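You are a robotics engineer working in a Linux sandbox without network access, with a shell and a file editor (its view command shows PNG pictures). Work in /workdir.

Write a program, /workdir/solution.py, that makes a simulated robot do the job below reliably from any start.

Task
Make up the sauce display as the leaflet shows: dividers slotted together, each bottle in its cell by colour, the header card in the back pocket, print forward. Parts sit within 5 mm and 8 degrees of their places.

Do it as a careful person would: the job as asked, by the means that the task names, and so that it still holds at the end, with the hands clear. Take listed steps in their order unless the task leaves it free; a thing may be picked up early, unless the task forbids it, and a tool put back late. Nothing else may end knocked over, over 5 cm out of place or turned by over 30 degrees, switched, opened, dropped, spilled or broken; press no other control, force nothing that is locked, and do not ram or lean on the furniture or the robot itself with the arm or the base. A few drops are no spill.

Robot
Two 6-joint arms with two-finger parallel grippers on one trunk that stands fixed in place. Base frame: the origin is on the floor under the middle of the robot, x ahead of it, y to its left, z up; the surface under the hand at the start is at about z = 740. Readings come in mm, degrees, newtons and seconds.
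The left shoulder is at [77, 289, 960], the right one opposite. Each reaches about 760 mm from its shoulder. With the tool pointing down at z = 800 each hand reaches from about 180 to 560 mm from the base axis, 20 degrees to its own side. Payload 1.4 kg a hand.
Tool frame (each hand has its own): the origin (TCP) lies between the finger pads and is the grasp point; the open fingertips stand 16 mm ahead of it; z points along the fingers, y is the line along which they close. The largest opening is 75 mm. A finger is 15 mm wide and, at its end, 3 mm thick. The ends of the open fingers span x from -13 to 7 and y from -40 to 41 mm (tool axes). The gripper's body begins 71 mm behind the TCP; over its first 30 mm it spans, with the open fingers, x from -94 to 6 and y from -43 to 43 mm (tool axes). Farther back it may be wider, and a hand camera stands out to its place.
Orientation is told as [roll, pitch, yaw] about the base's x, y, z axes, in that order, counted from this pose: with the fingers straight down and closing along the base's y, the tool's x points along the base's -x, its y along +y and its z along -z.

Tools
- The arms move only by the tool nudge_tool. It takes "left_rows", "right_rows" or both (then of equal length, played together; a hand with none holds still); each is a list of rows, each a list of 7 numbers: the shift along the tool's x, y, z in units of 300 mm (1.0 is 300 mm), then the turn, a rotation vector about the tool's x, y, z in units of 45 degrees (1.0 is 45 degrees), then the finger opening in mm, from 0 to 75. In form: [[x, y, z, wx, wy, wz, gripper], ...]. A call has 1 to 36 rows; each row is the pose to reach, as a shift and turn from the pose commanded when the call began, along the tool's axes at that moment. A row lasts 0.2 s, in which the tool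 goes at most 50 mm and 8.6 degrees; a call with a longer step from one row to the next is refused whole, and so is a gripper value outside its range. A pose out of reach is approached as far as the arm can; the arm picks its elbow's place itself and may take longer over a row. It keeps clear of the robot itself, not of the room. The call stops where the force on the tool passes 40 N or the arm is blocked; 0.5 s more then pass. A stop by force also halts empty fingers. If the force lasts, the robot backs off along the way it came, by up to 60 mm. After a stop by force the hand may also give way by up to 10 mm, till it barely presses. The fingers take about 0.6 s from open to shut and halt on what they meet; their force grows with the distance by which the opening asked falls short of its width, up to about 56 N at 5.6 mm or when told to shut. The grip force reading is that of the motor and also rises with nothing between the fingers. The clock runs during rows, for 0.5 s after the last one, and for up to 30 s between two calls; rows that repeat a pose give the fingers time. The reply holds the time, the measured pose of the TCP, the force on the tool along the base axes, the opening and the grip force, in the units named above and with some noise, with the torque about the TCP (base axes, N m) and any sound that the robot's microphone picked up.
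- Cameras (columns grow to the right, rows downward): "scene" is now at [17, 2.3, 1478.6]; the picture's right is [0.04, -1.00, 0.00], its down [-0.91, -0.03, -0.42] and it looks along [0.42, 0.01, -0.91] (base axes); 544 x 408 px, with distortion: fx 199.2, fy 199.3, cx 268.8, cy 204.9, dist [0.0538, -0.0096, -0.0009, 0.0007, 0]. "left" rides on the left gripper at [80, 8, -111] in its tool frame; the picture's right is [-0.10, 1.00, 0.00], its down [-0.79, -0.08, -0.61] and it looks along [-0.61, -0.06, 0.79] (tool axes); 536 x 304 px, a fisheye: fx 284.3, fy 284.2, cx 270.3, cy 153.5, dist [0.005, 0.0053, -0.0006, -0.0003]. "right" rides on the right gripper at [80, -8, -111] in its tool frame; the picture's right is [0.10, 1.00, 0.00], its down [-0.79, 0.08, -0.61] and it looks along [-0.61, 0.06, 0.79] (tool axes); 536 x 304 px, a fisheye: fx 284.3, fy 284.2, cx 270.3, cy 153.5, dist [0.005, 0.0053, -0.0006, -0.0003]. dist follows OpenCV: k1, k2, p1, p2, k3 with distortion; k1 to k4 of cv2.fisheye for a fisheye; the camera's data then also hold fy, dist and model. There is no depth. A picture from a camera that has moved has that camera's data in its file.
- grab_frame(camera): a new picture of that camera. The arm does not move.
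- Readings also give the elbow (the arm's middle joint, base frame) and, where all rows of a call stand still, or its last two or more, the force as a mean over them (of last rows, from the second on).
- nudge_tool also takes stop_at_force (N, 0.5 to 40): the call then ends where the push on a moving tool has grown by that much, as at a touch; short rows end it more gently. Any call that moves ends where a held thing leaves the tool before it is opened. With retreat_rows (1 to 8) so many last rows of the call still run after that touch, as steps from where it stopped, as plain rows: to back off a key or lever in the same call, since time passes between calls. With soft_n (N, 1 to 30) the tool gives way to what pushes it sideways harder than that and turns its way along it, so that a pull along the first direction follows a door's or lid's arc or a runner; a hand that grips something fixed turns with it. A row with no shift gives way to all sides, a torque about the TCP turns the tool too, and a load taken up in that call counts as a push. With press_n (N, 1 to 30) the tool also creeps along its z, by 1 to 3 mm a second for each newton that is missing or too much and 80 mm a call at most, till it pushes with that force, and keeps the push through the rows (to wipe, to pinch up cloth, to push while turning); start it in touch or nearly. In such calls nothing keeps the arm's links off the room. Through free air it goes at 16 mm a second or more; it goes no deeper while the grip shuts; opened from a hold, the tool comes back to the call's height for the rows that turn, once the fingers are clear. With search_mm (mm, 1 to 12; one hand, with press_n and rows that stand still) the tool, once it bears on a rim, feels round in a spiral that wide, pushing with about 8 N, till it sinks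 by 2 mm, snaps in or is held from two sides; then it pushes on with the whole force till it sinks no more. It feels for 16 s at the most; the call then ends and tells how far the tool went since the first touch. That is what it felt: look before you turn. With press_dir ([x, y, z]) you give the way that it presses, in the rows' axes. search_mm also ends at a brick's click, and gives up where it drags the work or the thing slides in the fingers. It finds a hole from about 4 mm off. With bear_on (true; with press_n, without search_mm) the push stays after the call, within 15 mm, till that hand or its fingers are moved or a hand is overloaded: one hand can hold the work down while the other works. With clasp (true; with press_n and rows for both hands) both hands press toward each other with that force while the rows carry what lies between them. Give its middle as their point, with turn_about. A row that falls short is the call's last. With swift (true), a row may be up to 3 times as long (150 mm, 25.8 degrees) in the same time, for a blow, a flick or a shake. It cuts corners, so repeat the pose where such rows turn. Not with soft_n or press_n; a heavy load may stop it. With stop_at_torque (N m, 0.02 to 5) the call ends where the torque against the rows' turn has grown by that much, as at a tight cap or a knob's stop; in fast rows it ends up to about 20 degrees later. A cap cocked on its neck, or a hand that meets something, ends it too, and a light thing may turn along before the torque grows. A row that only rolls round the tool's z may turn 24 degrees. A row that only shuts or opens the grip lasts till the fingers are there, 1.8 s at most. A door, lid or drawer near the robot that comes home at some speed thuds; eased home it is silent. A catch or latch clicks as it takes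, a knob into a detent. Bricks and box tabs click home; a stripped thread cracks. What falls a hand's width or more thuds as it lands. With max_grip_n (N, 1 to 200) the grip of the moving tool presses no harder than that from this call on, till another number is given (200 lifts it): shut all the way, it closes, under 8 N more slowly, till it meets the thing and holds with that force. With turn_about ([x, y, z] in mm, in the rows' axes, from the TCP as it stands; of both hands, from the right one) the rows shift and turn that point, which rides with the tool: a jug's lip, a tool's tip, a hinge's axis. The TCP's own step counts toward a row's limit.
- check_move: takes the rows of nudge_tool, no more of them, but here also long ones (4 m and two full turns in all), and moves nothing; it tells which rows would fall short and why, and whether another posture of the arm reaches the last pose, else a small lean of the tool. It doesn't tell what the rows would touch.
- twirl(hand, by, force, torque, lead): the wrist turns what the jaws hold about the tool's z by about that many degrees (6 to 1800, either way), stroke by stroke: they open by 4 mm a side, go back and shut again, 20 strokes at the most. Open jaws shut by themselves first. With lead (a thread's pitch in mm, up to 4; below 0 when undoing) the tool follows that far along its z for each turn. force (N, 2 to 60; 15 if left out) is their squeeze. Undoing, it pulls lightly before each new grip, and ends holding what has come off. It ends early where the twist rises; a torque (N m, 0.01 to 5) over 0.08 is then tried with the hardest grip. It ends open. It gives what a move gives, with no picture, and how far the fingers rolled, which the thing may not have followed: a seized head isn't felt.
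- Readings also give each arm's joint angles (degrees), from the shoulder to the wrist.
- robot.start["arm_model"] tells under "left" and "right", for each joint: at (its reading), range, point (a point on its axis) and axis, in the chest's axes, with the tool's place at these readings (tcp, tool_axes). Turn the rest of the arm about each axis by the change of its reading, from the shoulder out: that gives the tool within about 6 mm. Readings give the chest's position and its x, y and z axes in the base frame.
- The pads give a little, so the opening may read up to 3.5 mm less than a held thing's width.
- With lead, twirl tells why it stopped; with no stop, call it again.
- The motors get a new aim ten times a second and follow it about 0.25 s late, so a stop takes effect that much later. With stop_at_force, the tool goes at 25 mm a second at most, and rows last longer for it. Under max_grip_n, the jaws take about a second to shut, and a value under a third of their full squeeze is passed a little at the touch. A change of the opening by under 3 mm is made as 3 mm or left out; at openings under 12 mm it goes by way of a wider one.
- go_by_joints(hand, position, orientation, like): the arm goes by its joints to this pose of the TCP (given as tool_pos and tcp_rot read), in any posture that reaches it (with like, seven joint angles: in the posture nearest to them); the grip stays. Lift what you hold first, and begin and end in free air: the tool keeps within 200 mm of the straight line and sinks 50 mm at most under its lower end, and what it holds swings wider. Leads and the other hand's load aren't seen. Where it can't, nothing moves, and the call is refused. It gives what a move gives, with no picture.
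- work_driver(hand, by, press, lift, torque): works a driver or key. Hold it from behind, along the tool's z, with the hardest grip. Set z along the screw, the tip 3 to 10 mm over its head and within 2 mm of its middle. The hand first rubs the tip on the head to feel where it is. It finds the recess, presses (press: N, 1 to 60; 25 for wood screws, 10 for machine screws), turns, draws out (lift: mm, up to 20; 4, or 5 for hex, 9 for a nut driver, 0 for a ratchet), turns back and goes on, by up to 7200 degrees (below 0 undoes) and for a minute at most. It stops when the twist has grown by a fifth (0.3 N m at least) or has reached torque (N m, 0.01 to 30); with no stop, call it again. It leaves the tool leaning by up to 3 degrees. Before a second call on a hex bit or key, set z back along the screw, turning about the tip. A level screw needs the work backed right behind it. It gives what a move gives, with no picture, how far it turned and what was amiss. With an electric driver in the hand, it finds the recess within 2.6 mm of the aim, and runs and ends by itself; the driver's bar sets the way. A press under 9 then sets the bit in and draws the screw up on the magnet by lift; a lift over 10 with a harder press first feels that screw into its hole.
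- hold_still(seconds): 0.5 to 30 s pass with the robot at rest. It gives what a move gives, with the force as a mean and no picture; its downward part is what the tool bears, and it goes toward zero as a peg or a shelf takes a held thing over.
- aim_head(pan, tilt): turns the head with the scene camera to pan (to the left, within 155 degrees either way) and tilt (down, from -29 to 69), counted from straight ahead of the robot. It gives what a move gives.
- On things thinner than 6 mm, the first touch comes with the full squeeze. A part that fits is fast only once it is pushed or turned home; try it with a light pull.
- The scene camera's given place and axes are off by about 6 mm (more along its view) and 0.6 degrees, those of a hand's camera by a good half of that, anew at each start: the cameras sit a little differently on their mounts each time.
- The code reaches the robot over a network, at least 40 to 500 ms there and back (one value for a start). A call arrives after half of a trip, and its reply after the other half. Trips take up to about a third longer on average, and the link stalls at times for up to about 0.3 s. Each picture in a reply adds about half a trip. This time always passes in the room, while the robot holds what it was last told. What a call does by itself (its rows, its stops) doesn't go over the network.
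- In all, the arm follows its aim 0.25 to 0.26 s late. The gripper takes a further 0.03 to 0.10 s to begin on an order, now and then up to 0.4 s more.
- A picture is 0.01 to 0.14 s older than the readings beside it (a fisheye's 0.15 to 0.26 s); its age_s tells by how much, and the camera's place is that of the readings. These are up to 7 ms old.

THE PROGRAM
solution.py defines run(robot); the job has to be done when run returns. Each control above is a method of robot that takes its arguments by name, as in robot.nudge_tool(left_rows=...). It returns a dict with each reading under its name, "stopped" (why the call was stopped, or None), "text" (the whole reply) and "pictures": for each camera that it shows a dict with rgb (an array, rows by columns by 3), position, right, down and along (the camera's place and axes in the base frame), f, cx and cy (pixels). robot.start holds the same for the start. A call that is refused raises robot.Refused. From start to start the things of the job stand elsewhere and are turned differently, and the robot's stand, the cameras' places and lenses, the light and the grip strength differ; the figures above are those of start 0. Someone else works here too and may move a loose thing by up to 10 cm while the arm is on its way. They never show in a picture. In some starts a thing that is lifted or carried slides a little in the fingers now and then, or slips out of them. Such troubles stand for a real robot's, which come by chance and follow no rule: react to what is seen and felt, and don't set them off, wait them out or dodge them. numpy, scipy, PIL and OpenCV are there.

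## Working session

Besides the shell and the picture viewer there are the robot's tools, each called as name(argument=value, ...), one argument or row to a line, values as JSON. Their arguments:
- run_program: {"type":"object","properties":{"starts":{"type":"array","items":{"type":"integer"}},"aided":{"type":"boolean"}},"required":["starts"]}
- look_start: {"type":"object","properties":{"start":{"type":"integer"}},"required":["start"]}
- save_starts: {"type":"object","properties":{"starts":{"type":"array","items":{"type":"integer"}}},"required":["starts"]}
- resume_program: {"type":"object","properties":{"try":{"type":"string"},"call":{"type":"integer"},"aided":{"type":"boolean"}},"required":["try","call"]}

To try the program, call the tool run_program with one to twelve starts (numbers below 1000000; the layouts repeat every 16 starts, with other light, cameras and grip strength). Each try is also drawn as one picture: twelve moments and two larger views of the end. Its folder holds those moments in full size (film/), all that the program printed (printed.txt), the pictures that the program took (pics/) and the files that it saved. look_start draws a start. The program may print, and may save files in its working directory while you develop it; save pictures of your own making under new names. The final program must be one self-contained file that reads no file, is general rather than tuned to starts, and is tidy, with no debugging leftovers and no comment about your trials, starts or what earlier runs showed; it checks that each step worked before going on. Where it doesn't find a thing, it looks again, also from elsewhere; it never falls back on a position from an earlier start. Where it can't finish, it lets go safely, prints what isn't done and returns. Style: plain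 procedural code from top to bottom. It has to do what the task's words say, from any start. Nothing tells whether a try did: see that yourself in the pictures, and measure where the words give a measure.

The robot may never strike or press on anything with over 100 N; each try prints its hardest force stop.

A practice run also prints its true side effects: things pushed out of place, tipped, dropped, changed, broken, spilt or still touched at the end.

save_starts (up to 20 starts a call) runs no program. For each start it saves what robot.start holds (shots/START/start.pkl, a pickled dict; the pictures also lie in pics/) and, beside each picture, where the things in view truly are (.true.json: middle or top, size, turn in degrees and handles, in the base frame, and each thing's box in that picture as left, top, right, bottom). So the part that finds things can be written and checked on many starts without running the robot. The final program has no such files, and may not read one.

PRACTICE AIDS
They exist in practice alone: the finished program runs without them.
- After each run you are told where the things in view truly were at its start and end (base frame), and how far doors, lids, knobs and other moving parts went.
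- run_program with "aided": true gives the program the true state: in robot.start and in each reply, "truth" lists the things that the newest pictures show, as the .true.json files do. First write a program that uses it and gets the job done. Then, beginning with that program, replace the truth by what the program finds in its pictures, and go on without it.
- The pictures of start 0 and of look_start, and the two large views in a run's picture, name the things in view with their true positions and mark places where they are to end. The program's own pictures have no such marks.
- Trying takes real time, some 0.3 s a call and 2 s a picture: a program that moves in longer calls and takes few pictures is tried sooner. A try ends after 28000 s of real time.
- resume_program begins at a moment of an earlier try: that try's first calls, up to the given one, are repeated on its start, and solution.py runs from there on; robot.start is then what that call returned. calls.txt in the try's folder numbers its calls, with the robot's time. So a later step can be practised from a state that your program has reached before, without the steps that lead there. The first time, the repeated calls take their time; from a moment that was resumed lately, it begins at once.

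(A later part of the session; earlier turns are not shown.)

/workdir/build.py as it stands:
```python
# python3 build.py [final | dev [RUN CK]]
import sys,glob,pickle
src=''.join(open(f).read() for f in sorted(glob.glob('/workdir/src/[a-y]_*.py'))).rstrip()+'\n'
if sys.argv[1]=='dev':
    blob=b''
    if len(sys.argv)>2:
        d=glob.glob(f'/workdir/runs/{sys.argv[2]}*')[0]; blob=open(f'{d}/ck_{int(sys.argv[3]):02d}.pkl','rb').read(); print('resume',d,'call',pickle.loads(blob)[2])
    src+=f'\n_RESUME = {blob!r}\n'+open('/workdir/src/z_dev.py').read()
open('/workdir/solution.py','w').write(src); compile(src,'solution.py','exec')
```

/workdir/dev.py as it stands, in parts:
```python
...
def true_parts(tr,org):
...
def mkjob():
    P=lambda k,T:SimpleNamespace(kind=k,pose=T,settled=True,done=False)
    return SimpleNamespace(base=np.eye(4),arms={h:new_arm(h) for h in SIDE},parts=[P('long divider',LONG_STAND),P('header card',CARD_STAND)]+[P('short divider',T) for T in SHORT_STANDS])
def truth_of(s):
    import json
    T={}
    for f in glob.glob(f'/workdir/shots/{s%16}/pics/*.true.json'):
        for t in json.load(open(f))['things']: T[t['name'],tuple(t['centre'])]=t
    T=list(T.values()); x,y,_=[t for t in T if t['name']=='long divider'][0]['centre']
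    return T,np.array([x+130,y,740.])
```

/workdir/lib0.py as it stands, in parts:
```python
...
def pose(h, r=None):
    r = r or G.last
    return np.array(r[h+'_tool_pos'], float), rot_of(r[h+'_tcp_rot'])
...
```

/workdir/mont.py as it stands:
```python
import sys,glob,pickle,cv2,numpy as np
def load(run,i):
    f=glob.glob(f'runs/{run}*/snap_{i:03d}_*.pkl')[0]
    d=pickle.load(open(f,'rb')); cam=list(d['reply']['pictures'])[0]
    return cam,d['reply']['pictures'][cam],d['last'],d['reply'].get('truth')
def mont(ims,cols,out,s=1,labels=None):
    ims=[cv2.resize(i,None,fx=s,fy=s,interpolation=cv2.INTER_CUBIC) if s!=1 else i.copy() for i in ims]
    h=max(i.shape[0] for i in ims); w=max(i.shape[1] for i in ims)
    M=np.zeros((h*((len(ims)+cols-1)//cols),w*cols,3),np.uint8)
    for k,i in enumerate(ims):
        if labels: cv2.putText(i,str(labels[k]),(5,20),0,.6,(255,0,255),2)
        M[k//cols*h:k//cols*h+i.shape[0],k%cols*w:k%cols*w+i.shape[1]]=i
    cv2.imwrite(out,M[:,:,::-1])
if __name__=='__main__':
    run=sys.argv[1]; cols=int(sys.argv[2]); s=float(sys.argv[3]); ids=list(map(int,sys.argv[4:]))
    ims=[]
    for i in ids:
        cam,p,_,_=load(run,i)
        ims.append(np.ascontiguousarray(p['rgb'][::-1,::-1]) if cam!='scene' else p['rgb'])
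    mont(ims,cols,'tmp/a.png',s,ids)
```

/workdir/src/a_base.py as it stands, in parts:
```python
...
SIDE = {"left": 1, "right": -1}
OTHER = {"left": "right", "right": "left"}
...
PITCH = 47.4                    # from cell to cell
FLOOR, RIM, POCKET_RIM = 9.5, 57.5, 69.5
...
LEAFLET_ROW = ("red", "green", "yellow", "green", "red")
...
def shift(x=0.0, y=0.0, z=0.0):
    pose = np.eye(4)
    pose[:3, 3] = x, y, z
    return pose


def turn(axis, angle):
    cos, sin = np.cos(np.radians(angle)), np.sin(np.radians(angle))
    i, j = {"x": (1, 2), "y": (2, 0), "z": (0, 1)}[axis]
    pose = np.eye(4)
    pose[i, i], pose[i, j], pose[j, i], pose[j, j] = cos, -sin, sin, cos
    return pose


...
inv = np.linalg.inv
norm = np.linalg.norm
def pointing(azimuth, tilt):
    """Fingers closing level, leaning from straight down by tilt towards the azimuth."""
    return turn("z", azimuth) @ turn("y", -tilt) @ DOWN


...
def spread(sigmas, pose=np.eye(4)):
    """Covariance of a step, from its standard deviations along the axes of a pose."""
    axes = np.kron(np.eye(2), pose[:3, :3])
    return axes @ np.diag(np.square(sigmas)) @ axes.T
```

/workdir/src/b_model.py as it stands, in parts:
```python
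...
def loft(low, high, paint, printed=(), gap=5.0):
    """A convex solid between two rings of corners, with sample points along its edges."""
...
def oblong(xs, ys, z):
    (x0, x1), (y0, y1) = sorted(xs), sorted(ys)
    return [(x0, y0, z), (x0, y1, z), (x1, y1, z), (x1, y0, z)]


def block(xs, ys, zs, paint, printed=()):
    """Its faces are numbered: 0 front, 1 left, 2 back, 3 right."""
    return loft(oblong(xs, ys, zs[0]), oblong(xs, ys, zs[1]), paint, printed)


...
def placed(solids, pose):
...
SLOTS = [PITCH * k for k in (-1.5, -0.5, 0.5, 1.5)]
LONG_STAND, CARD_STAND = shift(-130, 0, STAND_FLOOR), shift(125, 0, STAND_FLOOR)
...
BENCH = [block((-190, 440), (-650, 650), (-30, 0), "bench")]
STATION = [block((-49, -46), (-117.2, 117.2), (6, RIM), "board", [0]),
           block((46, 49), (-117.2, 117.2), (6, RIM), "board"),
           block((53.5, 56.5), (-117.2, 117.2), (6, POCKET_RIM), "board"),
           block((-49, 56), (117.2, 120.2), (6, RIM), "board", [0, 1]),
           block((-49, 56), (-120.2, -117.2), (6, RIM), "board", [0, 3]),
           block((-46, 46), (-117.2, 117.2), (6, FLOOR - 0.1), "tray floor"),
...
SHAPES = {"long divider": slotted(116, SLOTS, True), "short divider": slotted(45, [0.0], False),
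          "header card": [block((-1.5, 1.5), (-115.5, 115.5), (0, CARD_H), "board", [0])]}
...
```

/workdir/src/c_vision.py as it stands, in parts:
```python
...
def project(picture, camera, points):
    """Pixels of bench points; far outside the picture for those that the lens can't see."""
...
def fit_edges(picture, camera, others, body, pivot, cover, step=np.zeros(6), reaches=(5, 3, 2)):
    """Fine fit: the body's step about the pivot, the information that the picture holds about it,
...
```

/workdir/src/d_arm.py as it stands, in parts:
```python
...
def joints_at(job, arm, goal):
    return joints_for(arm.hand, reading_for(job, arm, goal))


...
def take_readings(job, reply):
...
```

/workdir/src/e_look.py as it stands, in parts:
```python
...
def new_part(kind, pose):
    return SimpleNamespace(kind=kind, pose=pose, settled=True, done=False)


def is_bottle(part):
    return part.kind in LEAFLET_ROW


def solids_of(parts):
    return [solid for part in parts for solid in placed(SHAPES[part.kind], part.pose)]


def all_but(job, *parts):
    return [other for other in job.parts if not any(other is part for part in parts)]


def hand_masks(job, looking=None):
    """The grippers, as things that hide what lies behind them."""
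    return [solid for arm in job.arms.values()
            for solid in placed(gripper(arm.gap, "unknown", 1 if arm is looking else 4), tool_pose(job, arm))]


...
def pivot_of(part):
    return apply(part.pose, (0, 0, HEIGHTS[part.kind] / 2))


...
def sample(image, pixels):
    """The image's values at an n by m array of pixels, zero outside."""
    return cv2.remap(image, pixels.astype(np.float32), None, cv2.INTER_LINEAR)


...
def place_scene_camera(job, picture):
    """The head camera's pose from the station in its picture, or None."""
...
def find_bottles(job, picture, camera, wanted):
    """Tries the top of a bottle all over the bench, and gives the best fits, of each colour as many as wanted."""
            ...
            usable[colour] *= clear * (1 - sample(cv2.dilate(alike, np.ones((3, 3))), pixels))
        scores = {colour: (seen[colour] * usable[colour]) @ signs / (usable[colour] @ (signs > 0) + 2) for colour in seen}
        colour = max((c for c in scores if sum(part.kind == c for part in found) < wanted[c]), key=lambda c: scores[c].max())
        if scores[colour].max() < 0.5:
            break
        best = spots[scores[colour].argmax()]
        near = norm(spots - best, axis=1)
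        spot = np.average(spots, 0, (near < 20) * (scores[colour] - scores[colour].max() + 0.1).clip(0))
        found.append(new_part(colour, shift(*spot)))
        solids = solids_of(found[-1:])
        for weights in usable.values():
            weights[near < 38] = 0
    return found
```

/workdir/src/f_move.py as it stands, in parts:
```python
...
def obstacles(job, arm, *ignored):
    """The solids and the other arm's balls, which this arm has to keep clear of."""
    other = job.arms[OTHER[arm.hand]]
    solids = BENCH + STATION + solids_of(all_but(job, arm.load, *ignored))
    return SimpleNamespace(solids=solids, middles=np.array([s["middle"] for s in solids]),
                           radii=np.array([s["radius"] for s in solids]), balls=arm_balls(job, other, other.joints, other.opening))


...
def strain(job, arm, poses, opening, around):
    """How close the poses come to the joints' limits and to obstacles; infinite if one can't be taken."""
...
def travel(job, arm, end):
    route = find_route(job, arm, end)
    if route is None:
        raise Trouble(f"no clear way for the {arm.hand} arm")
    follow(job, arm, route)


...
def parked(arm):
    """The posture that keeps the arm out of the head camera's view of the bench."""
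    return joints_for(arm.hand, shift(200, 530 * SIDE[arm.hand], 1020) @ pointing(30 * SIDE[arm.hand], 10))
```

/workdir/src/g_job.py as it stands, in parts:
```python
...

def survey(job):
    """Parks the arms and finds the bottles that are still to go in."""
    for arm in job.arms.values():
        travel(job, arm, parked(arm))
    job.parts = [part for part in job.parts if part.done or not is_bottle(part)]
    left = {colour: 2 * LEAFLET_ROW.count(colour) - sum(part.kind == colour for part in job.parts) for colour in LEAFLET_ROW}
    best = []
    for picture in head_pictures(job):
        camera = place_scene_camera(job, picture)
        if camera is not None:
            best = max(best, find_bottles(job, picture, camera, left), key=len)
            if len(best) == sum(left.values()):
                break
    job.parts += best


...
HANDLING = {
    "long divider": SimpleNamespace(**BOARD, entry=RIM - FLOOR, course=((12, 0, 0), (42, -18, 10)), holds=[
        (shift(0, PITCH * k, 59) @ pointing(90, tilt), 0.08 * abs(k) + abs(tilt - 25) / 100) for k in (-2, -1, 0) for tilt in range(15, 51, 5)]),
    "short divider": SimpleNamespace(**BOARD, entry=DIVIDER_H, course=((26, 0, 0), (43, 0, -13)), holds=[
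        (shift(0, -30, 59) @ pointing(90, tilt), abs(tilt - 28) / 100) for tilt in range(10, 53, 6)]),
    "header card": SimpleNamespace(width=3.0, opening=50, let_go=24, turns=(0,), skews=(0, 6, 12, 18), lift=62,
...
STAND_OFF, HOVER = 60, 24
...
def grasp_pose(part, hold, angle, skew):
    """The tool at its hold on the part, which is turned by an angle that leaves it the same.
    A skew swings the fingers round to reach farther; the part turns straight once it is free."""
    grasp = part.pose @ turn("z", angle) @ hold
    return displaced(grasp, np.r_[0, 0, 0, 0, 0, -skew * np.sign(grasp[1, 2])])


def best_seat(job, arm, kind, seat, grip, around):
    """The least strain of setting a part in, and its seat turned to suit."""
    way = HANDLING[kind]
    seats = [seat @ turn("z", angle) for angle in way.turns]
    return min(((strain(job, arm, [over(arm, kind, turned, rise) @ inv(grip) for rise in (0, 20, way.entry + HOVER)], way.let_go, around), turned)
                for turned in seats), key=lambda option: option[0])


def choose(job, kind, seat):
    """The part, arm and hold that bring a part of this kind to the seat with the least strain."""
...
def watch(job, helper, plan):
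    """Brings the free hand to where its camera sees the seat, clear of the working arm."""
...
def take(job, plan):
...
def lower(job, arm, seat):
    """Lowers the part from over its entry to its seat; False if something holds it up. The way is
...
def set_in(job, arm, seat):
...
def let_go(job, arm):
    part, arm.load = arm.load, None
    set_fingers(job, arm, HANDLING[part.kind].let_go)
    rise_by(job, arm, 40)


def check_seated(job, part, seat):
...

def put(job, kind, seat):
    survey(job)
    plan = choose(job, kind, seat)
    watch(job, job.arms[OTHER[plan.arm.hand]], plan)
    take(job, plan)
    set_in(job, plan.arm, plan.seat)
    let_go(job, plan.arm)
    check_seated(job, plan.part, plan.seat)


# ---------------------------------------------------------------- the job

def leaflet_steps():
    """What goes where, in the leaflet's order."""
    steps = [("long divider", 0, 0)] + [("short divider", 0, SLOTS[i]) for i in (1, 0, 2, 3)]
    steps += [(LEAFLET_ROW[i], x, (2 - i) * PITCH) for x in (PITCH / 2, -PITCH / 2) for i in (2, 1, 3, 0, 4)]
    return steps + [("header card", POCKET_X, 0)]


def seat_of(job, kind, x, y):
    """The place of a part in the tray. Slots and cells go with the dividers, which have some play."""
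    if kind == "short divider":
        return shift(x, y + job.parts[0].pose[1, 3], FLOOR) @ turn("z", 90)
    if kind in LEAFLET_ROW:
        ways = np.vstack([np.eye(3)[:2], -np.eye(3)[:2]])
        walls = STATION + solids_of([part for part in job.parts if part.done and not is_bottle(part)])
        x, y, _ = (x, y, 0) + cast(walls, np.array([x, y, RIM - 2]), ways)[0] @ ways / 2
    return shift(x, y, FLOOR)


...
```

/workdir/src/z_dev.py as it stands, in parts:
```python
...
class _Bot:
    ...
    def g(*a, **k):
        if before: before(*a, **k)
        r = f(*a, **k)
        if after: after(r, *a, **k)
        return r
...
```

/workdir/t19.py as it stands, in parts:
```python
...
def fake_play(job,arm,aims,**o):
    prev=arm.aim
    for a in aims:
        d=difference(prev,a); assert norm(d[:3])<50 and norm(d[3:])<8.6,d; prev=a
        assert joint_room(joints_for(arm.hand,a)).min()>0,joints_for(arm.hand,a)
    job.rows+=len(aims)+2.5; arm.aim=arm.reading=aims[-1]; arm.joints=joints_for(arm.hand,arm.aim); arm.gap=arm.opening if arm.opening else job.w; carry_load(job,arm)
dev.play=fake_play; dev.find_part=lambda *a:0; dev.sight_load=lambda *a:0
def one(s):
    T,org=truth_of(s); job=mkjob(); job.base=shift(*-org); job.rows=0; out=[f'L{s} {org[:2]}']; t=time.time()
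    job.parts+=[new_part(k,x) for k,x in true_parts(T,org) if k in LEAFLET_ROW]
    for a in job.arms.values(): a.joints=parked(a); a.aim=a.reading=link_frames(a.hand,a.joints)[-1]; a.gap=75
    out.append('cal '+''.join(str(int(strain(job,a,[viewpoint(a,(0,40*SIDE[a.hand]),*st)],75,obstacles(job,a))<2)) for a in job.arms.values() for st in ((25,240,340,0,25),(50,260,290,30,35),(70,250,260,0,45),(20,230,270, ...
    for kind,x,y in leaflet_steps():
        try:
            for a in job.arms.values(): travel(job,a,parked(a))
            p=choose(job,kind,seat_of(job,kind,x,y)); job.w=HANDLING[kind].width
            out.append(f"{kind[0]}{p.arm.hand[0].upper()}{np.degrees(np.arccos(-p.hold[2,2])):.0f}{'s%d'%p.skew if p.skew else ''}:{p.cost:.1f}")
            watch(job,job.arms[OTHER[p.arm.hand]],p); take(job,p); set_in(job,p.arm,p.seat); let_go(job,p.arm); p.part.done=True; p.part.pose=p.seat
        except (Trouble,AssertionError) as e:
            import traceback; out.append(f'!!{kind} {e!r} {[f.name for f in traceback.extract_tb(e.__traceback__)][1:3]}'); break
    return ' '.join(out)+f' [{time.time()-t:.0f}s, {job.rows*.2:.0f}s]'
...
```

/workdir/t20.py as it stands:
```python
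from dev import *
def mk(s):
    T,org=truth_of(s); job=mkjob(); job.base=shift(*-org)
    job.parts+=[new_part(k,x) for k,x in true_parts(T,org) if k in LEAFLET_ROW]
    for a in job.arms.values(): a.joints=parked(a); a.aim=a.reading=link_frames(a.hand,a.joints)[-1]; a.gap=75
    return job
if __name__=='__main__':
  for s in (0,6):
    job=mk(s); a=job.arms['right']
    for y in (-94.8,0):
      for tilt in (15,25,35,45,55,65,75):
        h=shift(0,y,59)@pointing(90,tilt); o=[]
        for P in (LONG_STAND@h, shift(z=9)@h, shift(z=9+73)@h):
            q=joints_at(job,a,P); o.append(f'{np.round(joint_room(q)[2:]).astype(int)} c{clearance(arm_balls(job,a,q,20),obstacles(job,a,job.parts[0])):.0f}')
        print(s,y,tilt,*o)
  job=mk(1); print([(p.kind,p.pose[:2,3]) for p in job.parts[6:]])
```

```bash
cd /workdir
python3 - <<'E'
p='src/g_job.py'; s=open(p).read()
s=s.replace("0.08 * abs(k) + abs(tilt - 25) / 100) for k in (-2, -1, 0) for tilt","(k + 2) / 3 + abs(tilt - 30) / 100) for k in (-2, -1) for tilt")
s=s.replace('''    for arm in job.arms.values():
        for hold, dislike in way.holds:''','''    for arm in free_arms(job):
        for hold, dislike in way.holds:''')
s=s.replace('''def survey(job):
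    """Parks the arms and finds the bottles that are still to go in."""
''','''def free_arms(job):
    return [arm for arm in job.arms.values() if not arm.load]


def survey(job):
    """Parks the arms and finds the bottles that are still to go in."""
''')
a=s.index("def put("); b=s.index("# ---------------------------------------------------------------- the job")
s=s[:a]+'''def put(job, kind, seat):
    """Sets in one part. The long divider can't stand alone, so its hand stays until a short one crosses it."""
    both_free = len(free_arms(job)) == 2
    if both_free:
        survey(job)
    plan = choose(job, kind, seat)
    helper = job.arms[OTHER[plan.arm.hand]]
    if both_free:
        watch(job, helper, plan)
    take(job, plan)
    set_in(job, plan.arm, plan.seat)
    if kind == "long divider":
        job.lead = SIDE[plan.arm.hand]
    else:
        let_go(job, plan.arm)
        if helper.load:
            let_go(job, helper)
    check_seated(job, plan.part, plan.seat)


'''+s[b:]
s=s.replace('[("short divider", 0, SLOTS[i]) for i in (1, 0, 2, 3)]','[("short divider", 0, SLOTS[i]) for i in (0, 3, 1, 2)]')
s=s.replace("shift(x, y + job.parts[0].pose[1, 3], FLOOR)","shift(x, y * job.lead + job.parts[0].pose[1, 3], FLOOR)")
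open(p,'w').write(s)
p='t19.py'; s=open(p).read()
a=s.index("            for a in job.arms.values(): travel"); b=s.index("        except (Trouble")
s=s[:a]+"            job.w=HANDLING[kind].width; job.out=out; put(job,kind,seat_of(job,kind,x,y))\n"+s[b:]
s=s.replace("def one(s):",'''def fsurvey(job):
    for a in job.arms.values(): travel(job,a,parked(a))
def fcheck(job,part,seat): part.done=True
_choose=choose
def fchoose(job,kind,*a,**k):
    p=_choose(job,kind,*a,**k); job.out.append(f"{kind[0]}{p.arm.hand[0].upper()}{np.degrees(np.arccos(-p.hold[2,2])):.0f}{'s%d'%p.skew if p.skew else ''}{'y%d'%p.hold[1,3] if kind[0]=='l' else ''}:{p.cost:.1f}"); return p
def frise(job,arm,h): fake_play(job,arm,[shift(z=h*k/8)@arm.aim for k in range(1,9)])
_let=let_go
def flet(job,arm): arm.load.pose[2,3]=FLOOR; _let(job,arm)
dev.survey=fsurvey; dev.check_seated=fcheck; dev.choose=fchoose; dev.rise_by=frise; dev.let_go=flet
def one(s):''').replace("[1:3]}","[2:4]}")
s=s.replace("    out.append('cal '","    0 and out.append('cal '")
open(p,'w').write(s)
E
pkill -f t19.py; time python3 t19.py
```

```text
L0 [465.   0.] lR15y-94:0.8 sL34:2.2 sR28:0.9 sL28:1.3 sR22:1.2 yL32:0.4 gL39:0.5 gR39:0.5 rL39:0.6 rR32:0.5 yR25:0.4 gL25:1.0 gR25:0.9 rL25:1.1 rR25:1.0 hL72s6:1.6 [31s, 797s]
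L1 [515. 100.] lL20y-47:1.0 !!short divider Trouble('no such part is to be seen within reach') ['fchoose', 'choose'] [1s, 34s]
L2 [515.  50.] lR30y-94:0.8 sL40:2.4 sR22:1.5 sL22:1.4 sR34:1.6 yL32:0.4 gL39:0.6 gR46:0.7 rL39:0.6 rR39:0.7 yR39:0.6 gL25:1.0 gR46:1.1 rL25:1.0 rR32:1.0 hR85s6:1.8 [28s, 812s]
L3 [515. 100.] lL15y-47:1.0 !!short divider Trouble('no such part is to be seen within reach') ['fchoose', 'choose'] [1s, 35s]
L4 [465. 150.] lL15y-47:1.1 !!short divider Trouble('no such part is to be seen within reach') ['fchoose', 'choose'] [1s, 34s]
L5 [515.   0.] lR15y-94:1.0 sL40:1.9 sR28:1.2 sL28:1.2 sR28:1.2 yL39:0.4 gL39:0.7 gR39:0.6 rL39:0.6 rR39:0.6 yR32:0.5 gL32:1.0 gR32:1.0 rL25:1.0 rR25:1.0 hL77s12:2.1 [28s, 815s]
L6 [565.   0.] lL30y-94:1.5 sR34:1.8 sL28:1.3 sR34:1.3 sL34:1.9 yL46:0.6 gL46:1.1 gR46:1.1 rL46:0.9 rR46:0.9 yR39:0.6 gL32:1.0 gR46:1.3 rL32:1.0 rR32:1.0 hL89s18:2.6 [23s, 830s]
L7 [515.   0.] lL15y-94:1.0 sR28:2.9 sL34:1.3 sR22:1.5 sL22:1.5 yL39:0.5 gL39:0.6 gR46:0.6 rL39:0.6 rR39:0.7 yR39:0.5 gL32:1.0 gR32:1.0 rL25:1.0 rR32:0.9 hL77s12:2.1 [27s, 808s]
L8 [515. 150.] lL15y-47:1.1 !!short divider Trouble('no such part is to be seen within reach') ['fchoose', 'choose'] [1s, 34s]
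L9 [515. -50.] lR15y-94:1.0 !!short divider Trouble('no such part is to be seen within reach') ['fchoose', 'choose'] [1s, 33s]
L10 [465. 150.] lL15y-47:1.1 !!short divider Trouble('no such part is to be seen within reach') ['fchoose', 'choose'] [1s, 34s]
L11 [515.   0.] lR30y-94:0.9 sL40:2.6 sR28:1.1 sL28:1.4 sR34:1.3 yL39:0.4 gL39:0.8 gR39:0.7 rL39:0.6 rR39:0.6 yR32:0.5 gL32:1.0 gR25:1.0 rL32:0.9 rR25:1.0 hL77s12:2.1 [27s, 814s]
L12 [465.   0.] lR15y-94:0.8 sL34:2.0 sR22:1.3 sL22:1.6 sR22:1.4 yR32:0.4 gL39:0.6 gR39:0.5 rL39:0.6 rR32:0.6 yL25:0.4 gL25:1.0 gR25:1.0 rL25:1.0 rR25:1.0 hL72s6:1.6 [30s, 810s]
L13 [515.   0.] lL15y-94:1.0 sR34:1.7 sL28:1.2 sR28:1.0 sL22:1.4 yL39:0.5 gL39:0.7 gR39:0.6 rL39:0.6 rR39:0.7 yR32:0.6 gL32:1.1 gR32:1.0 rL32:1.0 rR25:1.0 hL77s12:2.1 [27s, 813s]
L14 [565. -50.] lR25y-94:1.3 sL40:1.8 sR34:1.3 sL40:2.5 sR34:1.7 yL53:0.6 gL46:1.1 gR39:1.0 rL53:0.9 rR39:0.9 yR39:0.5 gL46:1.0 gR46:1.1 rL46:1.0 rR32:0.9 hL89s18:2.4 [23s, 834s]
L15 [465. 100.] lR15y-94:0.9 sL34:2.5 sR28:1.2 sL22:1.3 sR28:1.5 yL25:0.4 gL32:0.7 gR39:0.5 rL32:0.6 rR39:0.5 yR39:0.7 gL25:0.9 gR46:1.0 rL25:1.0 rR32:1.0 hR81:1.2 [29s, 802s]
real	2m24.315s
user	4m33.757s
sys	0m3.377s
```

```bash
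cd /workdir; cat > t22.py <<'E'
from t20 import *
def one(s):
    job=mk(s); out=[f'L{s} {-job.base[:2,3]}']; kind='long divider'; way=HANDLING[kind]; long=job.parts[0]; seat=shift(z=FLOOR)
    for arm in job.arms.values():
        oth=job.arms[OTHER[arm.hand]]
        for k in (-2,-1,0):
            row=[]
            for tilt in (15,25,35,45,55):
                hold=shift(0,PITCH*k,59)@pointing(90,tilt); long.pose=LONG_STAND
                for a in job.arms.values(): a.joints=parked(a); a.opening=75
                pl,turned=best_seat(job,arm,kind,seat,inv(hold),obstacles(job,arm))
                tk=min(strain(job,arm,[g,shift(z=way.lift)@g,g@shift(z=-STAND_OFF)],30,obstacles(job,arm,long)) for g in [grasp_pose(long,hold,a,0) for a in (0,180)])
                if pl+tk==np.inf: row.append(f'{tilt}: {"P" if pl==np.inf else ""}{"T" if tk==np.inf else ""}'.ljust(20)); continue
                long.pose=turned; arm.joints=joints_at(job,arm,turned@hold); arm.opening=3; ar=obstacles(job,oth)
                c=[min(best_seat(job,oth,'short divider',shift(0,y*SIDE[arm.hand],FLOOR)@turn('z',90),inv(h),ar)[0] for h,_ in HANDLING['short divider'].holds) for y in SLOTS[:2]]
                row.append(f'{tilt}: {pl+tk:.1f} {c[0]:.1f},{c[1]:.1f}'.ljust(20))
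            out.append(f' {arm.hand[0]} k{k} '+''.join(row))
    return '\n'.join(out)
from multiprocessing import Pool
print('\n'.join(Pool(2).map(one,list(map(int,sys.argv[1:])),1)))
E
time python3 t22.py 0 1 4 8 9 6
```

```text
L0 [465.   0.]
 l k-2 15: 0.7 0.7,inf     25: 1.5 0.7,0.8     35: T               45: T               55: PT              
 l k-1 15: 0.4 inf,inf     25: 0.9 0.9,inf     35: P               45: PT              55: PT              
 l k0 15: 0.4 inf,inf     25: 0.8 inf,inf     35: 1.8 inf,inf     45: P               55: P               
 r k-2 15: 0.7 0.7,inf     25: 1.6 0.7,0.8     35: T               45: T               55: PT              
 r k-1 15: 0.4 inf,inf     25: 1.3 0.9,inf     35: PT              45: PT              55: PT              
 r k0 15: 0.4 inf,inf     25: 0.4 inf,inf     35: 0.4 inf,inf     45: 2.5 inf,inf     55: T               
L1 [515. 100.]
 l k-2 15: 0.9 0.8,inf     25: 1.7 0.8,0.9     35: 2.6 0.8,0.8     45: T               55: PT              
 l k-1 15: 0.6 inf,inf     25: 1.1 0.8,inf     35: P               45: PT              55: PT              
 l k0 15: 0.5 inf,inf     25: 0.9 inf,inf     35: P               45: P               55: P               
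 r k-2 15: P               25: 1.1 0.7,0.8     35: 2.0 0.7,0.7     45: P               55: PT              
 r k-1 15: P               25: P               35: P               45: P               55: PT              
 r k0 15: P               25: P               35: P               45: 1.0 inf,inf     55: 1.5 0.7,inf     
L4 [465. 150.]
 l k-2 15: 1.0 0.8,inf     25: 1.9 0.8,0.9     35: T               45: T               55: PT              
 l k-1 15: 0.6 inf,inf     25: 1.5 0.9,inf     35: 3.4 0.8,inf     45: PT              55: PT              
 l k0 15: 0.5 inf,inf     25: 0.5 inf,inf     35: 0.7 inf,inf     45: 2.7 inf,inf     55: T               
 r k-2 15: 1.5 0.7,inf     25: 1.5 0.7,0.9     35: T               45: T               55: PT              
 r k-1 15: P               25: P               35: PT              45: PT              55: PT              
 r k0 15: P               25: P               35: P               45: PT              55: PT              
L8 [515. 150.]
 l k-2 15: 1.0 1.9,inf     25: 1.3 1.9,0.9     35: P               45: P               55: PT              
 l k-1 15: 0.6 inf,inf     25: 1.1 1.9,inf     35: P               45: P               55: P               
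 l k0 15: 0.6 inf,inf     25: 0.6 inf,inf     35: 0.7 inf,inf     45: 0.9 inf,inf     55: 1.7 1.9,inf     
 r k-2 15: PT              25: P               35: T               45: T               55: PT              
 r k-1 15: P               25: P               35: PT              45: PT              55: PT              
 r k0 15: PT              25: P               35: P               45: P               55: T               
L9 [515. -50.]
 l k-2 15: 0.9 0.7,inf     25: 1.0 0.7,0.8     35: 1.2 0.7,0.7     45: P               55: PT              
 l k-1 15: P               25: 1.2 0.8,inf     35: P               45: P               55: PT              
 l k0 15: P               25: P               35: 0.6 inf,inf     45: 1.3 inf,inf     55: 2.4 0.7,inf     
 r k-2 15: 0.8 0.7,inf     25: 1.6 0.7,0.8     35: 1.7 0.7,0.8     45: 3.2 0.7,0.8     55: PT              
 r k-1 15: 0.5 inf,inf     25: 1.3 0.8,inf     35: T               45: PT              55: PT              
 r k0 15: 0.7 inf,inf     25: 0.5 inf,inf     35: 0.6 inf,inf     45: 2.3 inf,inf     55: T               
L6 [565.   0.]
 l k-2 15: P               25: 1.6 0.7,0.8     35: 2.0 0.7,0.8     45: 3.4 0.7,0.8     55: PT              
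 l k-1 15: P               25: P               35: T               45: T               55: PT              
 l k0 15: P               25: P               35: P               45: T               55: PT              
 r k-2 15: P               25: 2.2 0.7,0.8     35: T               45: T               55: PT              
 r k-1 15: P               25: P               35: 1.8 0.7,inf     45: 3.7 0.7,inf     55: PT              
 r k0 15: P               25: P               35: P               45: 1.2 inf,inf     55: 1.9 0.7,inf     
real	0m7.922s
user	0m13.437s
sys	0m0.755s
```

```bash
cd /workdir; cat t17.py; python3 - <<'E'
from dev import *
for s in range(16):
    T,org=truth_of(s)
    print(s,[(t['name'],np.array(t['centre'])-org,t.get('size'),t['yaw']) for t in T if t['name']=='leaflet'], set(t['name'] for t in T if 'bottle' not in t['name'] and 'divider' not in t['name']) if s==0 else '')
E
ls runs/008_start0/pics | head -20
```

```text
from dev import *
ims=[]
for s in range(16):
    st=pickle.load(open(f'shots/{s}/start.pkl','rb')); T,org=truth_of(s); p=st['pictures']['scene']
    job=mkjob(); take_readings(job,st); t=time.time()
    job.base=search_station(job,p); t1=time.time()-t
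    cam=place_scene_camera(job,p); t2=time.time()-t
    print(s,inv(job.base)[:3,3]-org,round(np.degrees(np.arctan2(job.base[0,1],job.base[0,0]))),end=' ')
    if cam is None: print('no cam'); continue
    print(difference(shift(*-org)@given_camera(p),cam),end=' ')
    F=find_bottles(job,p,cam); B=[(k,x) for k,x in true_parts(T,org) if k in LEAFLET_ROW]
    print(f'{t1:.1f} {t2:.1f} {time.time()-t:.1f}',len(B),'\n   ',' '.join(f"{f.kind[0]}{f.score:.2f}/{min([norm(x[:2,3]-f.pose[:2,3]) for k,x in B if k==f.kind]):.0f}" for f in F))
    if s in(2,6,8,14):
        im=overlay(p,cam,BENCH+STATION+solids_of(job.parts+F),3)
        for u in project(p,cam,np.array([(x,y,0.) for x in (-185,440) for y in range(-520,521,40)]+[(x,y,0.) for x in range(-185,441,40) for y in (-520,520)])): cv2.circle(im,tuple(int(a*3) for a in u),2,(255,0,0),-1)
        c=project(p,cam,np.zeros(3))*3; ims.append(im[max(0,int(c[1])-260):int(c[1])+220,max(0,int(c[0])-500):int(c[0])+500])
mont(ims,2,'tmp/a.png',.85)
0 [] {'header card'}
1 [] 
2 [] 
3 [] 
4 [] 
5 [] 
6 [] 
7 [] 
8 [] 
9 [] 
10 [] 
11 [] 
12 [] 
13 [] 
14 [] 
15 [] 
000_left.json
000_left.png
000_right.json
000_right.png
000_scene.json
000_scene.png
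005_scene.json
005_scene.png
008_scene.json
008_scene.png
011_left.json
011_left.png
013_left.json
013_left.png
016_left.json
016_left.png
018_left.json
018_left.png
021_left.json
021_left.png
```

View /workdir/runs/008_start0/film.png

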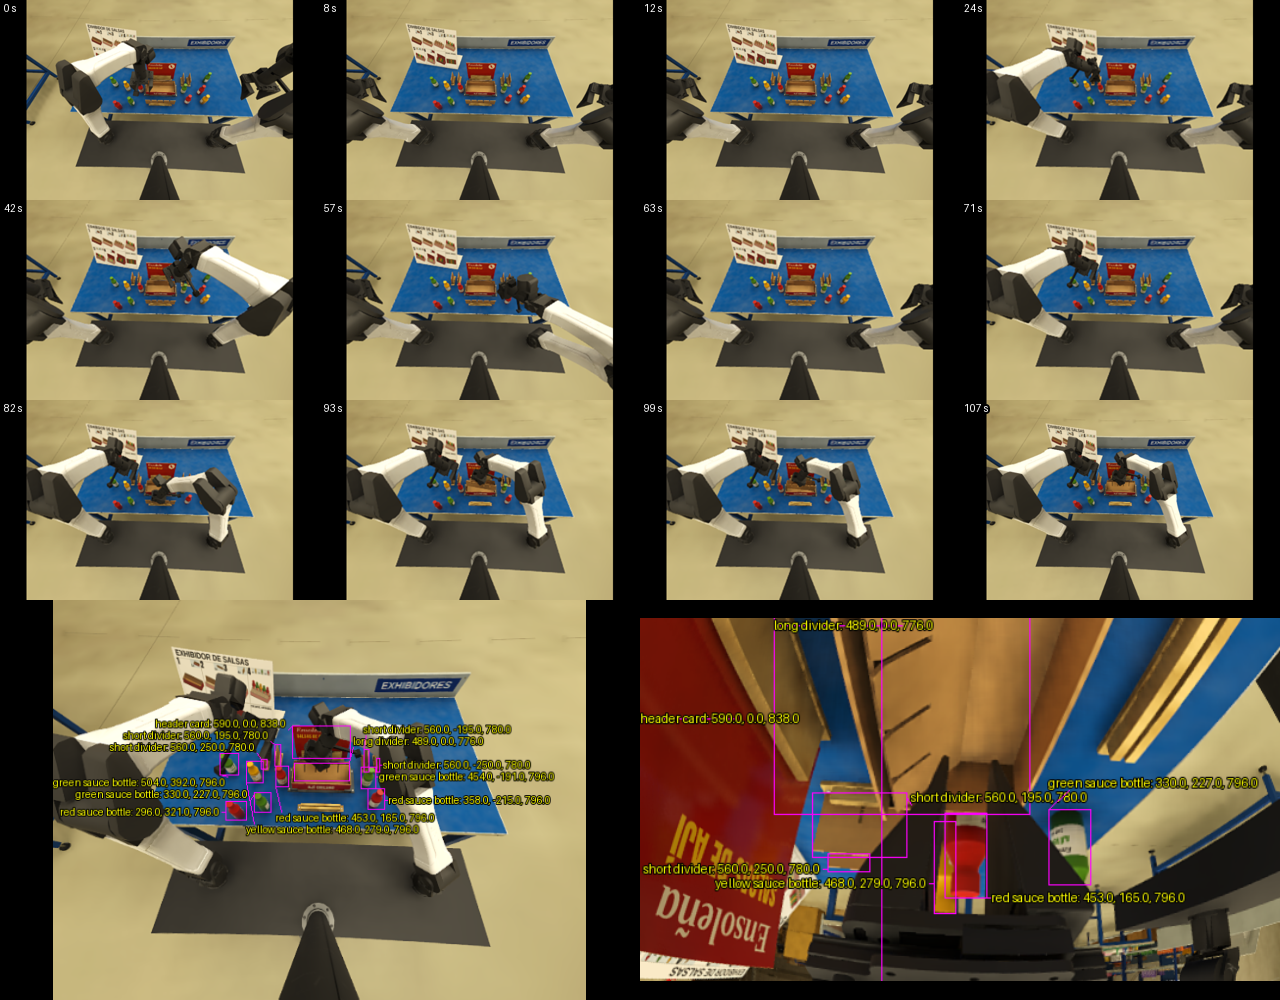

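```bash
cd /workdir; cat > t17.py <<'E'
from dev import *
ims=[]; E=[]
for s in range(16):
    st=pickle.load(open(f'shots/{s}/start.pkl','rb')); T,org=truth_of(s); p=st['pictures']['scene']
    job=mkjob(); take_readings(job,st); job.base=shift(*-org)
    cam=place_scene_camera(job,p)
    F=find_bottles(job,p,cam,dict(red=4,green=4,yellow=2)); B=[(k,x) for k,x in true_parts(T,org) if k in LEAFLET_ROW]
    job.parts+=F; o=[]; view=SimpleNamespace(picture=p,camera=cam,arm=None)
    for f in F:
        c=[x[:2,3] for k,x in B if k==f.kind]; x=min(c,key=lambda x:norm(x-f.pose[:2,3])); e0=f.pose[:2,3]-x
        if norm(e0)>30: continue
        others=BENCH+STATION+solids_of(all_but(job,f))+hand_masks(job)
        r=fit_edges(p,cam,others,solids_of([f]),pivot_of(f),spread([8,8,.01,.01,.01,.01]),reaches=(2,2,2)); e1=e0+r.step[:2]
        o.append(f'{f.kind[0]}{norm(e0):.0f}>{norm(e1):.0f}({r.share:.1f})'); E.append((norm(e0),norm(e1),*e0,*e1,*x,f.kind=='yellow'))
    # leaflet: big whitish blob
    hsv=cv2.cvtColor(p['rgb'],cv2.COLOR_RGB2HSV)
    print(s,*o)
    if s in (0,6,8,9):
        g=np.dstack(np.meshgrid(np.arange(600,-600,-2.),np.arange(500,-250,-2.)))[...,::-1]
        im=sample(p['rgb'],project(p,cam,np.dstack([g,0*g[...,0]])))
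        for x in range(-200,501,100): cv2.line(im,(0,(500-x)//2),(600,(500-x)//2),(255,255,255) if x==0 else (0,0,0),1)
        for y in range(-500,501,100): cv2.line(im,((600-y)//2,0),((600-y)//2,400),(255,255,255) if y==0 else (0,0,0),1)
        ims.append(im)
E=np.array(E); print(np.percentile(E[:,:2],[50,90,99,100],axis=0)); 
for m in (0,1):
  e=E[E[:,-1]==m]; print(e[:,2].mean(),(e[:,3]*np.sign(e[:,7])).mean(),e[:,4].mean(),(e[:,5]*np.sign(e[:,7])).mean(),e[:,2:6].std(0))
mont(ims,2,'tmp/a.png',1)
E
python3 t17.py
```

```text
0 r2>1(0.6) r1>1(1.0) r3>2(0.8) g3>0(0.8) y4>1(0.8) g1>1(0.8) y4>2(0.9) g5>2(0.9) g6>2(0.8) r14>14(0.0)
1 r2>1(1.0) r1>1(0.8) g3>1(0.6) g1>0(0.4) g4>1(0.9) y3>0(0.7) y5>5(0.0)
2 r2>1(1.0) r4>1(0.7) r1>1(0.9) y8>1(0.9) g2>1(0.9) r3>2(1.0) g7>1(0.6) y3>2(1.0) g4>2(0.9) g4>1(0.9)
3 r1>1(1.0) g1>2(0.6) g4>1(0.8) y3>1(0.7) g2>2(0.9) r11>2(0.5)
4 r3>0(1.0) r1>1(1.0) r1>1(0.9) g1>2(0.9) g7>1(0.8) y10>1(0.9) r1>1(0.7) g4>1(0.9) g3>0(0.8) y10>0(0.9)
5 r2>1(0.8) r3>1(1.0) r6>0(1.0) g3>2(0.7) y8>1(1.0) g3>1(0.5) g8>2(0.9) y7>2(1.0) g4>1(0.5)
6 r4>0(0.9) r2>1(0.9) y10>0(0.8) y9>1(0.9) r3>1(1.0) r8>0(0.5) g3>1(0.8) g5>1(0.9) g5>1(0.9) g5>1(1.0)
7 r1>0(0.9) r2>1(1.0) r1>1(0.9) r6>1(0.9) g8>1(0.8) g5>1(0.9) y9>0(1.0) y5>1(1.0) g2>1(0.6) g3>1(0.7)
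8 r3>1(0.6) r1>0(1.0) r0>2(0.8) g4>1(0.5) g4>1(0.5) g1>1(0.9) g6>0(0.7) y4>0(0.9) r3>1(0.9)
9 r4>1(1.0) r4>2(0.8) r2>1(0.7) g5>0(0.5) y16>0(0.6) y12>1(0.9) g7>2(0.9) g3>2(0.9) g1>1(0.6) r8>1(0.9)
10 r1>0(1.0) r2>0(0.6) r4>0(0.6) g3>1(0.8) g3>0(0.8) g5>1(1.0) y10>0(0.9) r25>13(0.3)
11 r1>0(0.9) r2>1(0.5) g1>1(0.9) y9>1(0.9) r3>0(0.6) r7>1(0.3) y9>1(0.9) g6>1(0.9) g3>1(0.6) g4>1(0.9)
12 r0>0(0.6) r2>1(0.6) g2>1(0.7) g5>1(0.9) y3>1(1.0) y2>2(0.0) g13>13(0.0)
13 r2>1(0.9) r2>1(0.8) r2>1(1.0) g4>1(1.0) g7>1(0.6) y6>1(0.8) g5>0(0.8) y9>1(1.0) r26>29(0.2) g22>22(0.0)
14 r1>0(1.0) r2>1(0.8) r2>1(1.0) g4>1(0.9) y5>0(0.8) g3>1(0.8) y4>1(0.7)
15 r0>1(0.6) r1>0(1.0) r2>1(0.9) g1>1(0.8) g4>1(0.7) g0>1(0.9) g4>1(1.0) y1>1(0.9) y4>0(0.6) r4>4(0.0)
[[ 3.48  0.97]
 [ 9.01  1.78]
 [23.58 18.44]
 [26.25 28.63]]
-2.8570427545489863 -1.8466918636947582 -0.09100434551929214 0.033653089051449064 [3.74 3.28 3.74 1.78]
-5.329568287272702 -3.618669504860685 0.3694749889945616 0.3938951417258039 [2.89 4.33 0.92 0.9 ]
```

View /workdir/tmp/a.png

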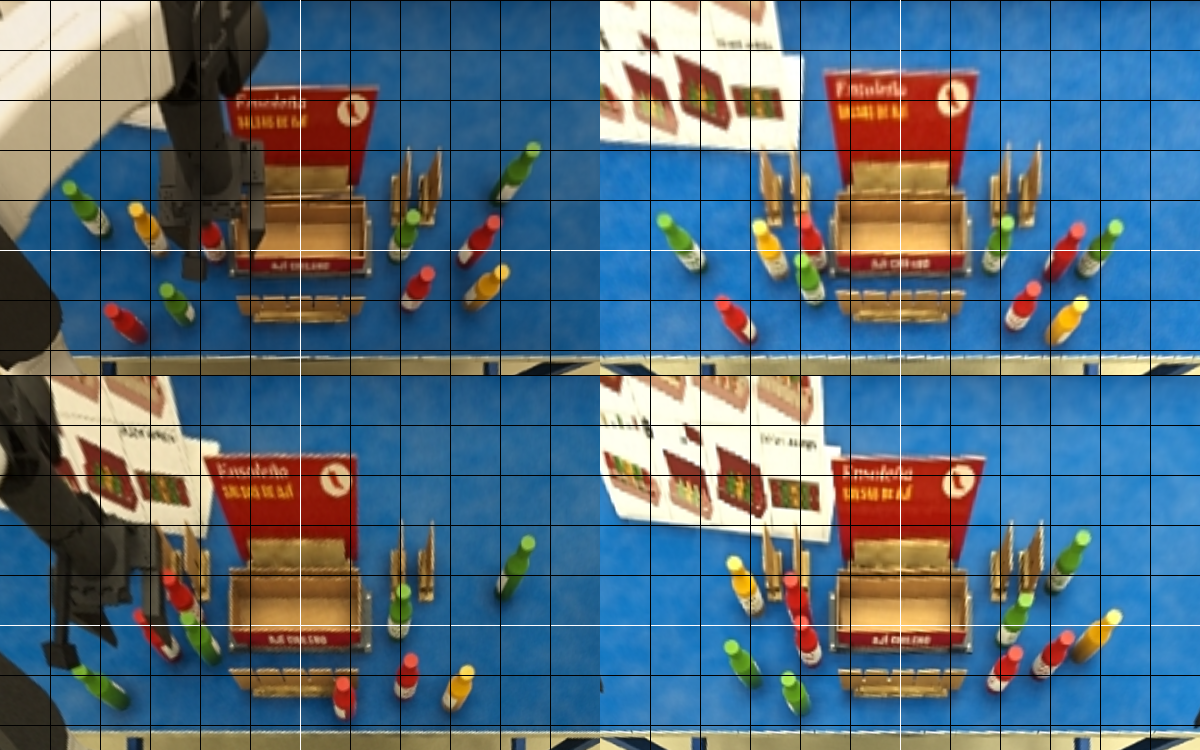

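```bash
cd /workdir; python3 - <<'E'
p='src/g_job.py'; s=open(p).read()
s=s.replace("(k + 2) / 3 + abs(tilt - 30) / 100) for k in (-2, -1) for tilt in range(15, 51, 5)]","(k + 2) / 3 + abs(tilt - 25) / 100)\n        for k, least in ((-2, 15), (-1, 25)) for tilt in range(least, 46, 5)]")
open(p,'w').write(s)
p='src/b_model.py'; s=open(p).read()
s=s.replace("STATION = [block((-49, -46)",'LEAFLET = [loft(oblong((165, 440), (160, 650), 0), oblong((270, 440), (160, 650), 400), "unknown")]\nSTATION = [block((-49, -46)')
open(p,'w').write(s)
p='src/f_move.py'; s=open(p).read()
s=s.replace('''    solids = BENCH + STATION + solids_of(all_but(job, arm.load, *ignored))
''','''    solids = BENCH + LEAFLET + STATION
    for part in all_but(job, arm.load, *ignored):
        margin = 5 if is_bottle(part) and not part.done else 0
        solids += [dict(solid, offsets=solid["offsets"] + margin, radius=solid["radius"] + margin) for solid in solids_of([part])]
''')
open(p,'w').write(s)
p='src/e_look.py'; s=open(p).read()
a=s.index("        found.append(new_part(colour, shift(*spot)))")
s=s[:a]+'''        others = BENCH + LEAFLET + STATION + solids_of(job.parts + found) + hand_masks(job)
        exact = fit_edges(picture, camera, others, placed(SHAPES[colour], shift(*spot)), spot, spread([8, 8, 0.01, 0.01, 0.01, 0.01]), reaches=(2, 2, 2))
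        if exact.share > 0.25:
            found.append(new_part(colour, shift(*spot + exact.step[:3])))
            solids = solids_of(found[-1:])
        for weights in usable.values():
            weights[near < (38 if exact.share > 0.25 else 15)] = 0
    return found


'''
open(p,'w').write(s)
E
sed -n '/^def find_bottles/,$p' src/e_look.py | tail -32; python3 t17.py | head -16; python3 build.py dev
```

```text
    outside = [(-21, 108), (21, 108), (-29, 70), (29, 70), (0, 143)]
    aside, height = np.array(inside + outside, float).T
    points = spots[:, None] + across[:, None] * aside[:, None] + np.outer(height, (0, 0, 1))
    pixels, distance = project(picture, camera, points), norm(points - camera[:3, 3], axis=-1)
    signs = np.r_[np.ones(len(inside)), np.full(len(outside), -0.8)]
    seen = {colour: sample(image, pixels) for colour, image in sauce_colours(picture["rgb"]).items()}
    ways, solids = rays(picture, camera, pixel_grid(picture)), STATION + solids_of(job.parts)
    usable, found = {colour: in_picture(picture, pixels) * 1.0 for colour in seen}, []
    while len(found) < sum(wanted.values()):
        depth, colours = cast(solids, camera[:3, 3], ways)
        clear = sample(depth.astype(np.float32), pixels) > distance
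        if found:
            colours[depth < 1e4] = PAINTS[found[-1].kind][0]
        for colour, alike in sauce_colours(colours).items():
            usable[colour] *= clear * (1 - sample(cv2.dilate(alike, np.ones((3, 3))), pixels))
        scores = {colour: (seen[colour] * usable[colour]) @ signs / (usable[colour] @ (signs > 0) + 2) for colour in seen}
        colour = max((c for c in scores if sum(part.kind == c for part in found) < wanted[c]), key=lambda c: scores[c].max())
        if scores[colour].max() < 0.5:
            break
        best = spots[scores[colour].argmax()]
        near = norm(spots - best, axis=1)
        spot = np.average(spots, 0, (near < 20) * (scores[colour] - scores[colour].max() + 0.1).clip(0))
        others = BENCH + LEAFLET + STATION + solids_of(job.parts + found) + hand_masks(job)
        exact = fit_edges(picture, camera, others, placed(SHAPES[colour], shift(*spot)), spot, spread([8, 8, 0.01, 0.01, 0.01, 0.01]), reaches=(2, 2, 2))
        if exact.share > 0.25:
            found.append(new_part(colour, shift(*spot + exact.step[:3])))
            solids = solids_of(found[-1:])
        for weights in usable.values():
            weights[near < (38 if exact.share > 0.25 else 15)] = 0
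    return found


0 r1>1(0.6) r1>1(1.0) r2>2(0.8) g0>0(0.8) y1>1(0.8) g1>1(0.8) y2>2(0.9) g2>2(0.9) g2>3(0.8) r2>2(0.9)
1 r1>1(1.0) r1>1(0.8) g1>1(0.7) g0>0(0.5) g1>1(0.9) y0>0(0.7)
2 r1>1(1.0) r1>1(0.8) r1>1(0.9) y1>1(0.9) g1>1(0.9) r2>2(1.0) g1>1(0.6) y2>2(1.0) g2>2(0.9) g1>1(1.0)
3 r1>1(1.0) g2>2(0.6) g1>1(0.8) y1>1(0.7) g2>2(0.9) r2>2(0.5)
4 r0>0(1.0) r1>1(1.0) r1>1(0.9) g2>2(0.9) g1>1(0.8) y2>1(0.9) r1>1(0.7) g1>1(0.9) g0>0(0.8) y0>0(0.9)
5 r1>1(0.8) r1>1(1.0) r0>0(1.0) g2>2(0.7) y1>1(1.0) g1>1(0.4) g2>2(0.9) y2>2(1.0) g1>2(0.5)
6 r0>0(0.9) r1>1(0.9) y0>0(0.8) y1>1(1.0) r1>1(1.0) r1>1(0.5) g1>1(0.7) g1>1(0.9) g1>1(0.9) g1>2(1.0)
7 r0>0(0.9) r1>1(1.0) r1>1(0.9) r1>1(0.9) g1>1(0.8) g1>1(1.0) y0>0(1.0) y1>1(1.0) g1>1(0.6) g1>1(0.7)
8 r1>1(0.6) r0>0(1.0) r2>2(0.8) g1>1(0.5) g1>1(0.5) g1>1(0.9) g0>1(0.7) y0>0(0.9) r1>1(0.9)
9 r1>1(1.0) r2>2(0.9) r2>1(0.6) g0>0(0.5) y1>1(0.6) y1>2(0.9) g2>2(0.9) g2>2(0.9) g1>1(0.6) r1>1(0.9)
10 r0>0(1.0) r0>0(0.6) r0>0(0.6) g1>1(0.8) g0>0(0.8) g1>1(1.0) y0>0(0.8) r13>7(0.2)
11 r0>0(0.9) r1>1(0.5) g1>1(0.9) y1>1(0.9) r0>0(0.6) r1>1(0.4) y1>1(0.9) g1>1(0.9) g1>1(0.6) g1>1(0.9)
12 r0>0(0.6) r1>1(0.6) g1>1(0.7) g1>1(0.9) y1>1(1.0)
13 r1>1(0.9) r1>1(0.8) r1>1(1.0) g1>1(1.0) g1>1(0.6) y1>1(0.8) g0>0(0.8) y1>1(1.0) r8>2(0.3)
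14 r0>0(0.9) r0>0(0.8) r1>1(1.0) g1>1(0.9) y0>0(0.8) g1>1(0.8) y2>1(0.7)
15 r1>1(0.6) r0>0(1.0) r1>1(0.9) g1>1(0.8) g0>1(0.7) g1>1(0.9) g1>1(1.0) y1>1(0.9) y0>0(0.7)
```

run_program(
  starts=[0],
  aided=true,
)

```text
start 0: the program ran to its end; ended at 125 s after 78 calls; force stops 0; side effects: show long is still touched; show cross1 is still touched; picture: runs/009_start0/film.png
truly, at the start (base frame, mm): long divider middle [335.0, 0.0, 780.0], turned -90.0 degrees; short divider middle [560.0, 250.0, 780.0], turned 0.0 degrees; short divider middle [560.0, 195.0, 780.0], turned 0.0 degrees; short divider middle [560.0, -195.0, 780.0], turned 0.0 degrees; short divider middle [560.0, -250.0, 780.0], turned 0.0 degrees; header card middle [590.0, 0.0, 838.0], turned -90.0 degrees; red sauce bottle middle [296.0, 321.0, 796.0], turned 138.0 degrees; red sauce bottle middle [453.0, 165.0, 796.0], turned -80.0 degrees; green sauce bottle middle [330.0, 227.0, 796.0], turned 64.0 degrees; green sauce bottle middle [504.0, 392.0, 796.0], turned -19.0 degrees; yellow sauce bottle middle [360.0, -342.0, 796.0], turned 110.0 degrees; yellow sauce bottle middle [468.0, 279.0, 796.0], turned -118.0 degrees; green sauce bottle middle [454.0, -191.0, 796.0], turned -95.0 degrees; green sauce bottle middle [568.0, -394.0, 796.0], turned -22.0 degrees; red sauce bottle middle [358.0, -215.0, 796.0], turned -60.0 degrees; red sauce bottle middle [444.0, -329.0, 796.0], turned 129.0 degrees
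truly, at the end (base frame, mm): long divider middle [467.0, -1.0, 784.0], turned -90.0 degrees; short divider middle [560.0, 250.0, 780.0], turned 0.0 degrees; short divider middle [467.0, 71.0, 879.0], turned -13.0 degrees; short divider middle [560.0, -195.0, 780.0], turned 0.0 degrees; short divider middle [560.0, -250.0, 780.0], turned 0.0 degrees; header card middle [590.0, 0.0, 838.0], turned -90.0 degrees; red sauce bottle middle [296.0, 321.0, 796.0], turned 138.0 degrees; red sauce bottle middle [453.0, 165.0, 796.0], turned -80.0 degrees; green sauce bottle middle [330.0, 227.0, 796.0], turned 64.0 degrees; green sauce bottle middle [504.0, 392.0, 796.0], turned -19.0 degrees; yellow sauce bottle middle [360.0, -342.0, 796.0], turned 110.0 degrees; yellow sauce bottle middle [468.0, 279.0, 796.0], turned -118.0 degrees; green sauce bottle middle [454.0, -191.0, 796.0], turned -95.0 degrees; green sauce bottle middle [568.0, -394.0, 796.0], turned -22.0 degrees; red sauce bottle middle [358.0, -215.0, 796.0], turned -60.0 degrees; red sauce bottle middle [444.0, -329.0, 796.0], turned 129.0 degrees
ine 1052, in set_in
    if lower(job, arm, seat):
       ~~~~~^^^^^^^^^^^^^^^^
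  File "solution.py", line 1175, in g
    r = f(*a, **k)
  File "solution.py", line 1034, in lower
    sight_load(job, arm)
    ~~~~~~~~~~^^^^^^^^^^
  File "solution.py", line 1021, in sight_load
    raise Trouble("the part is not to be seen in the fingers")
<run_path>.Trouble: the part is not to be seen in the fingers
```

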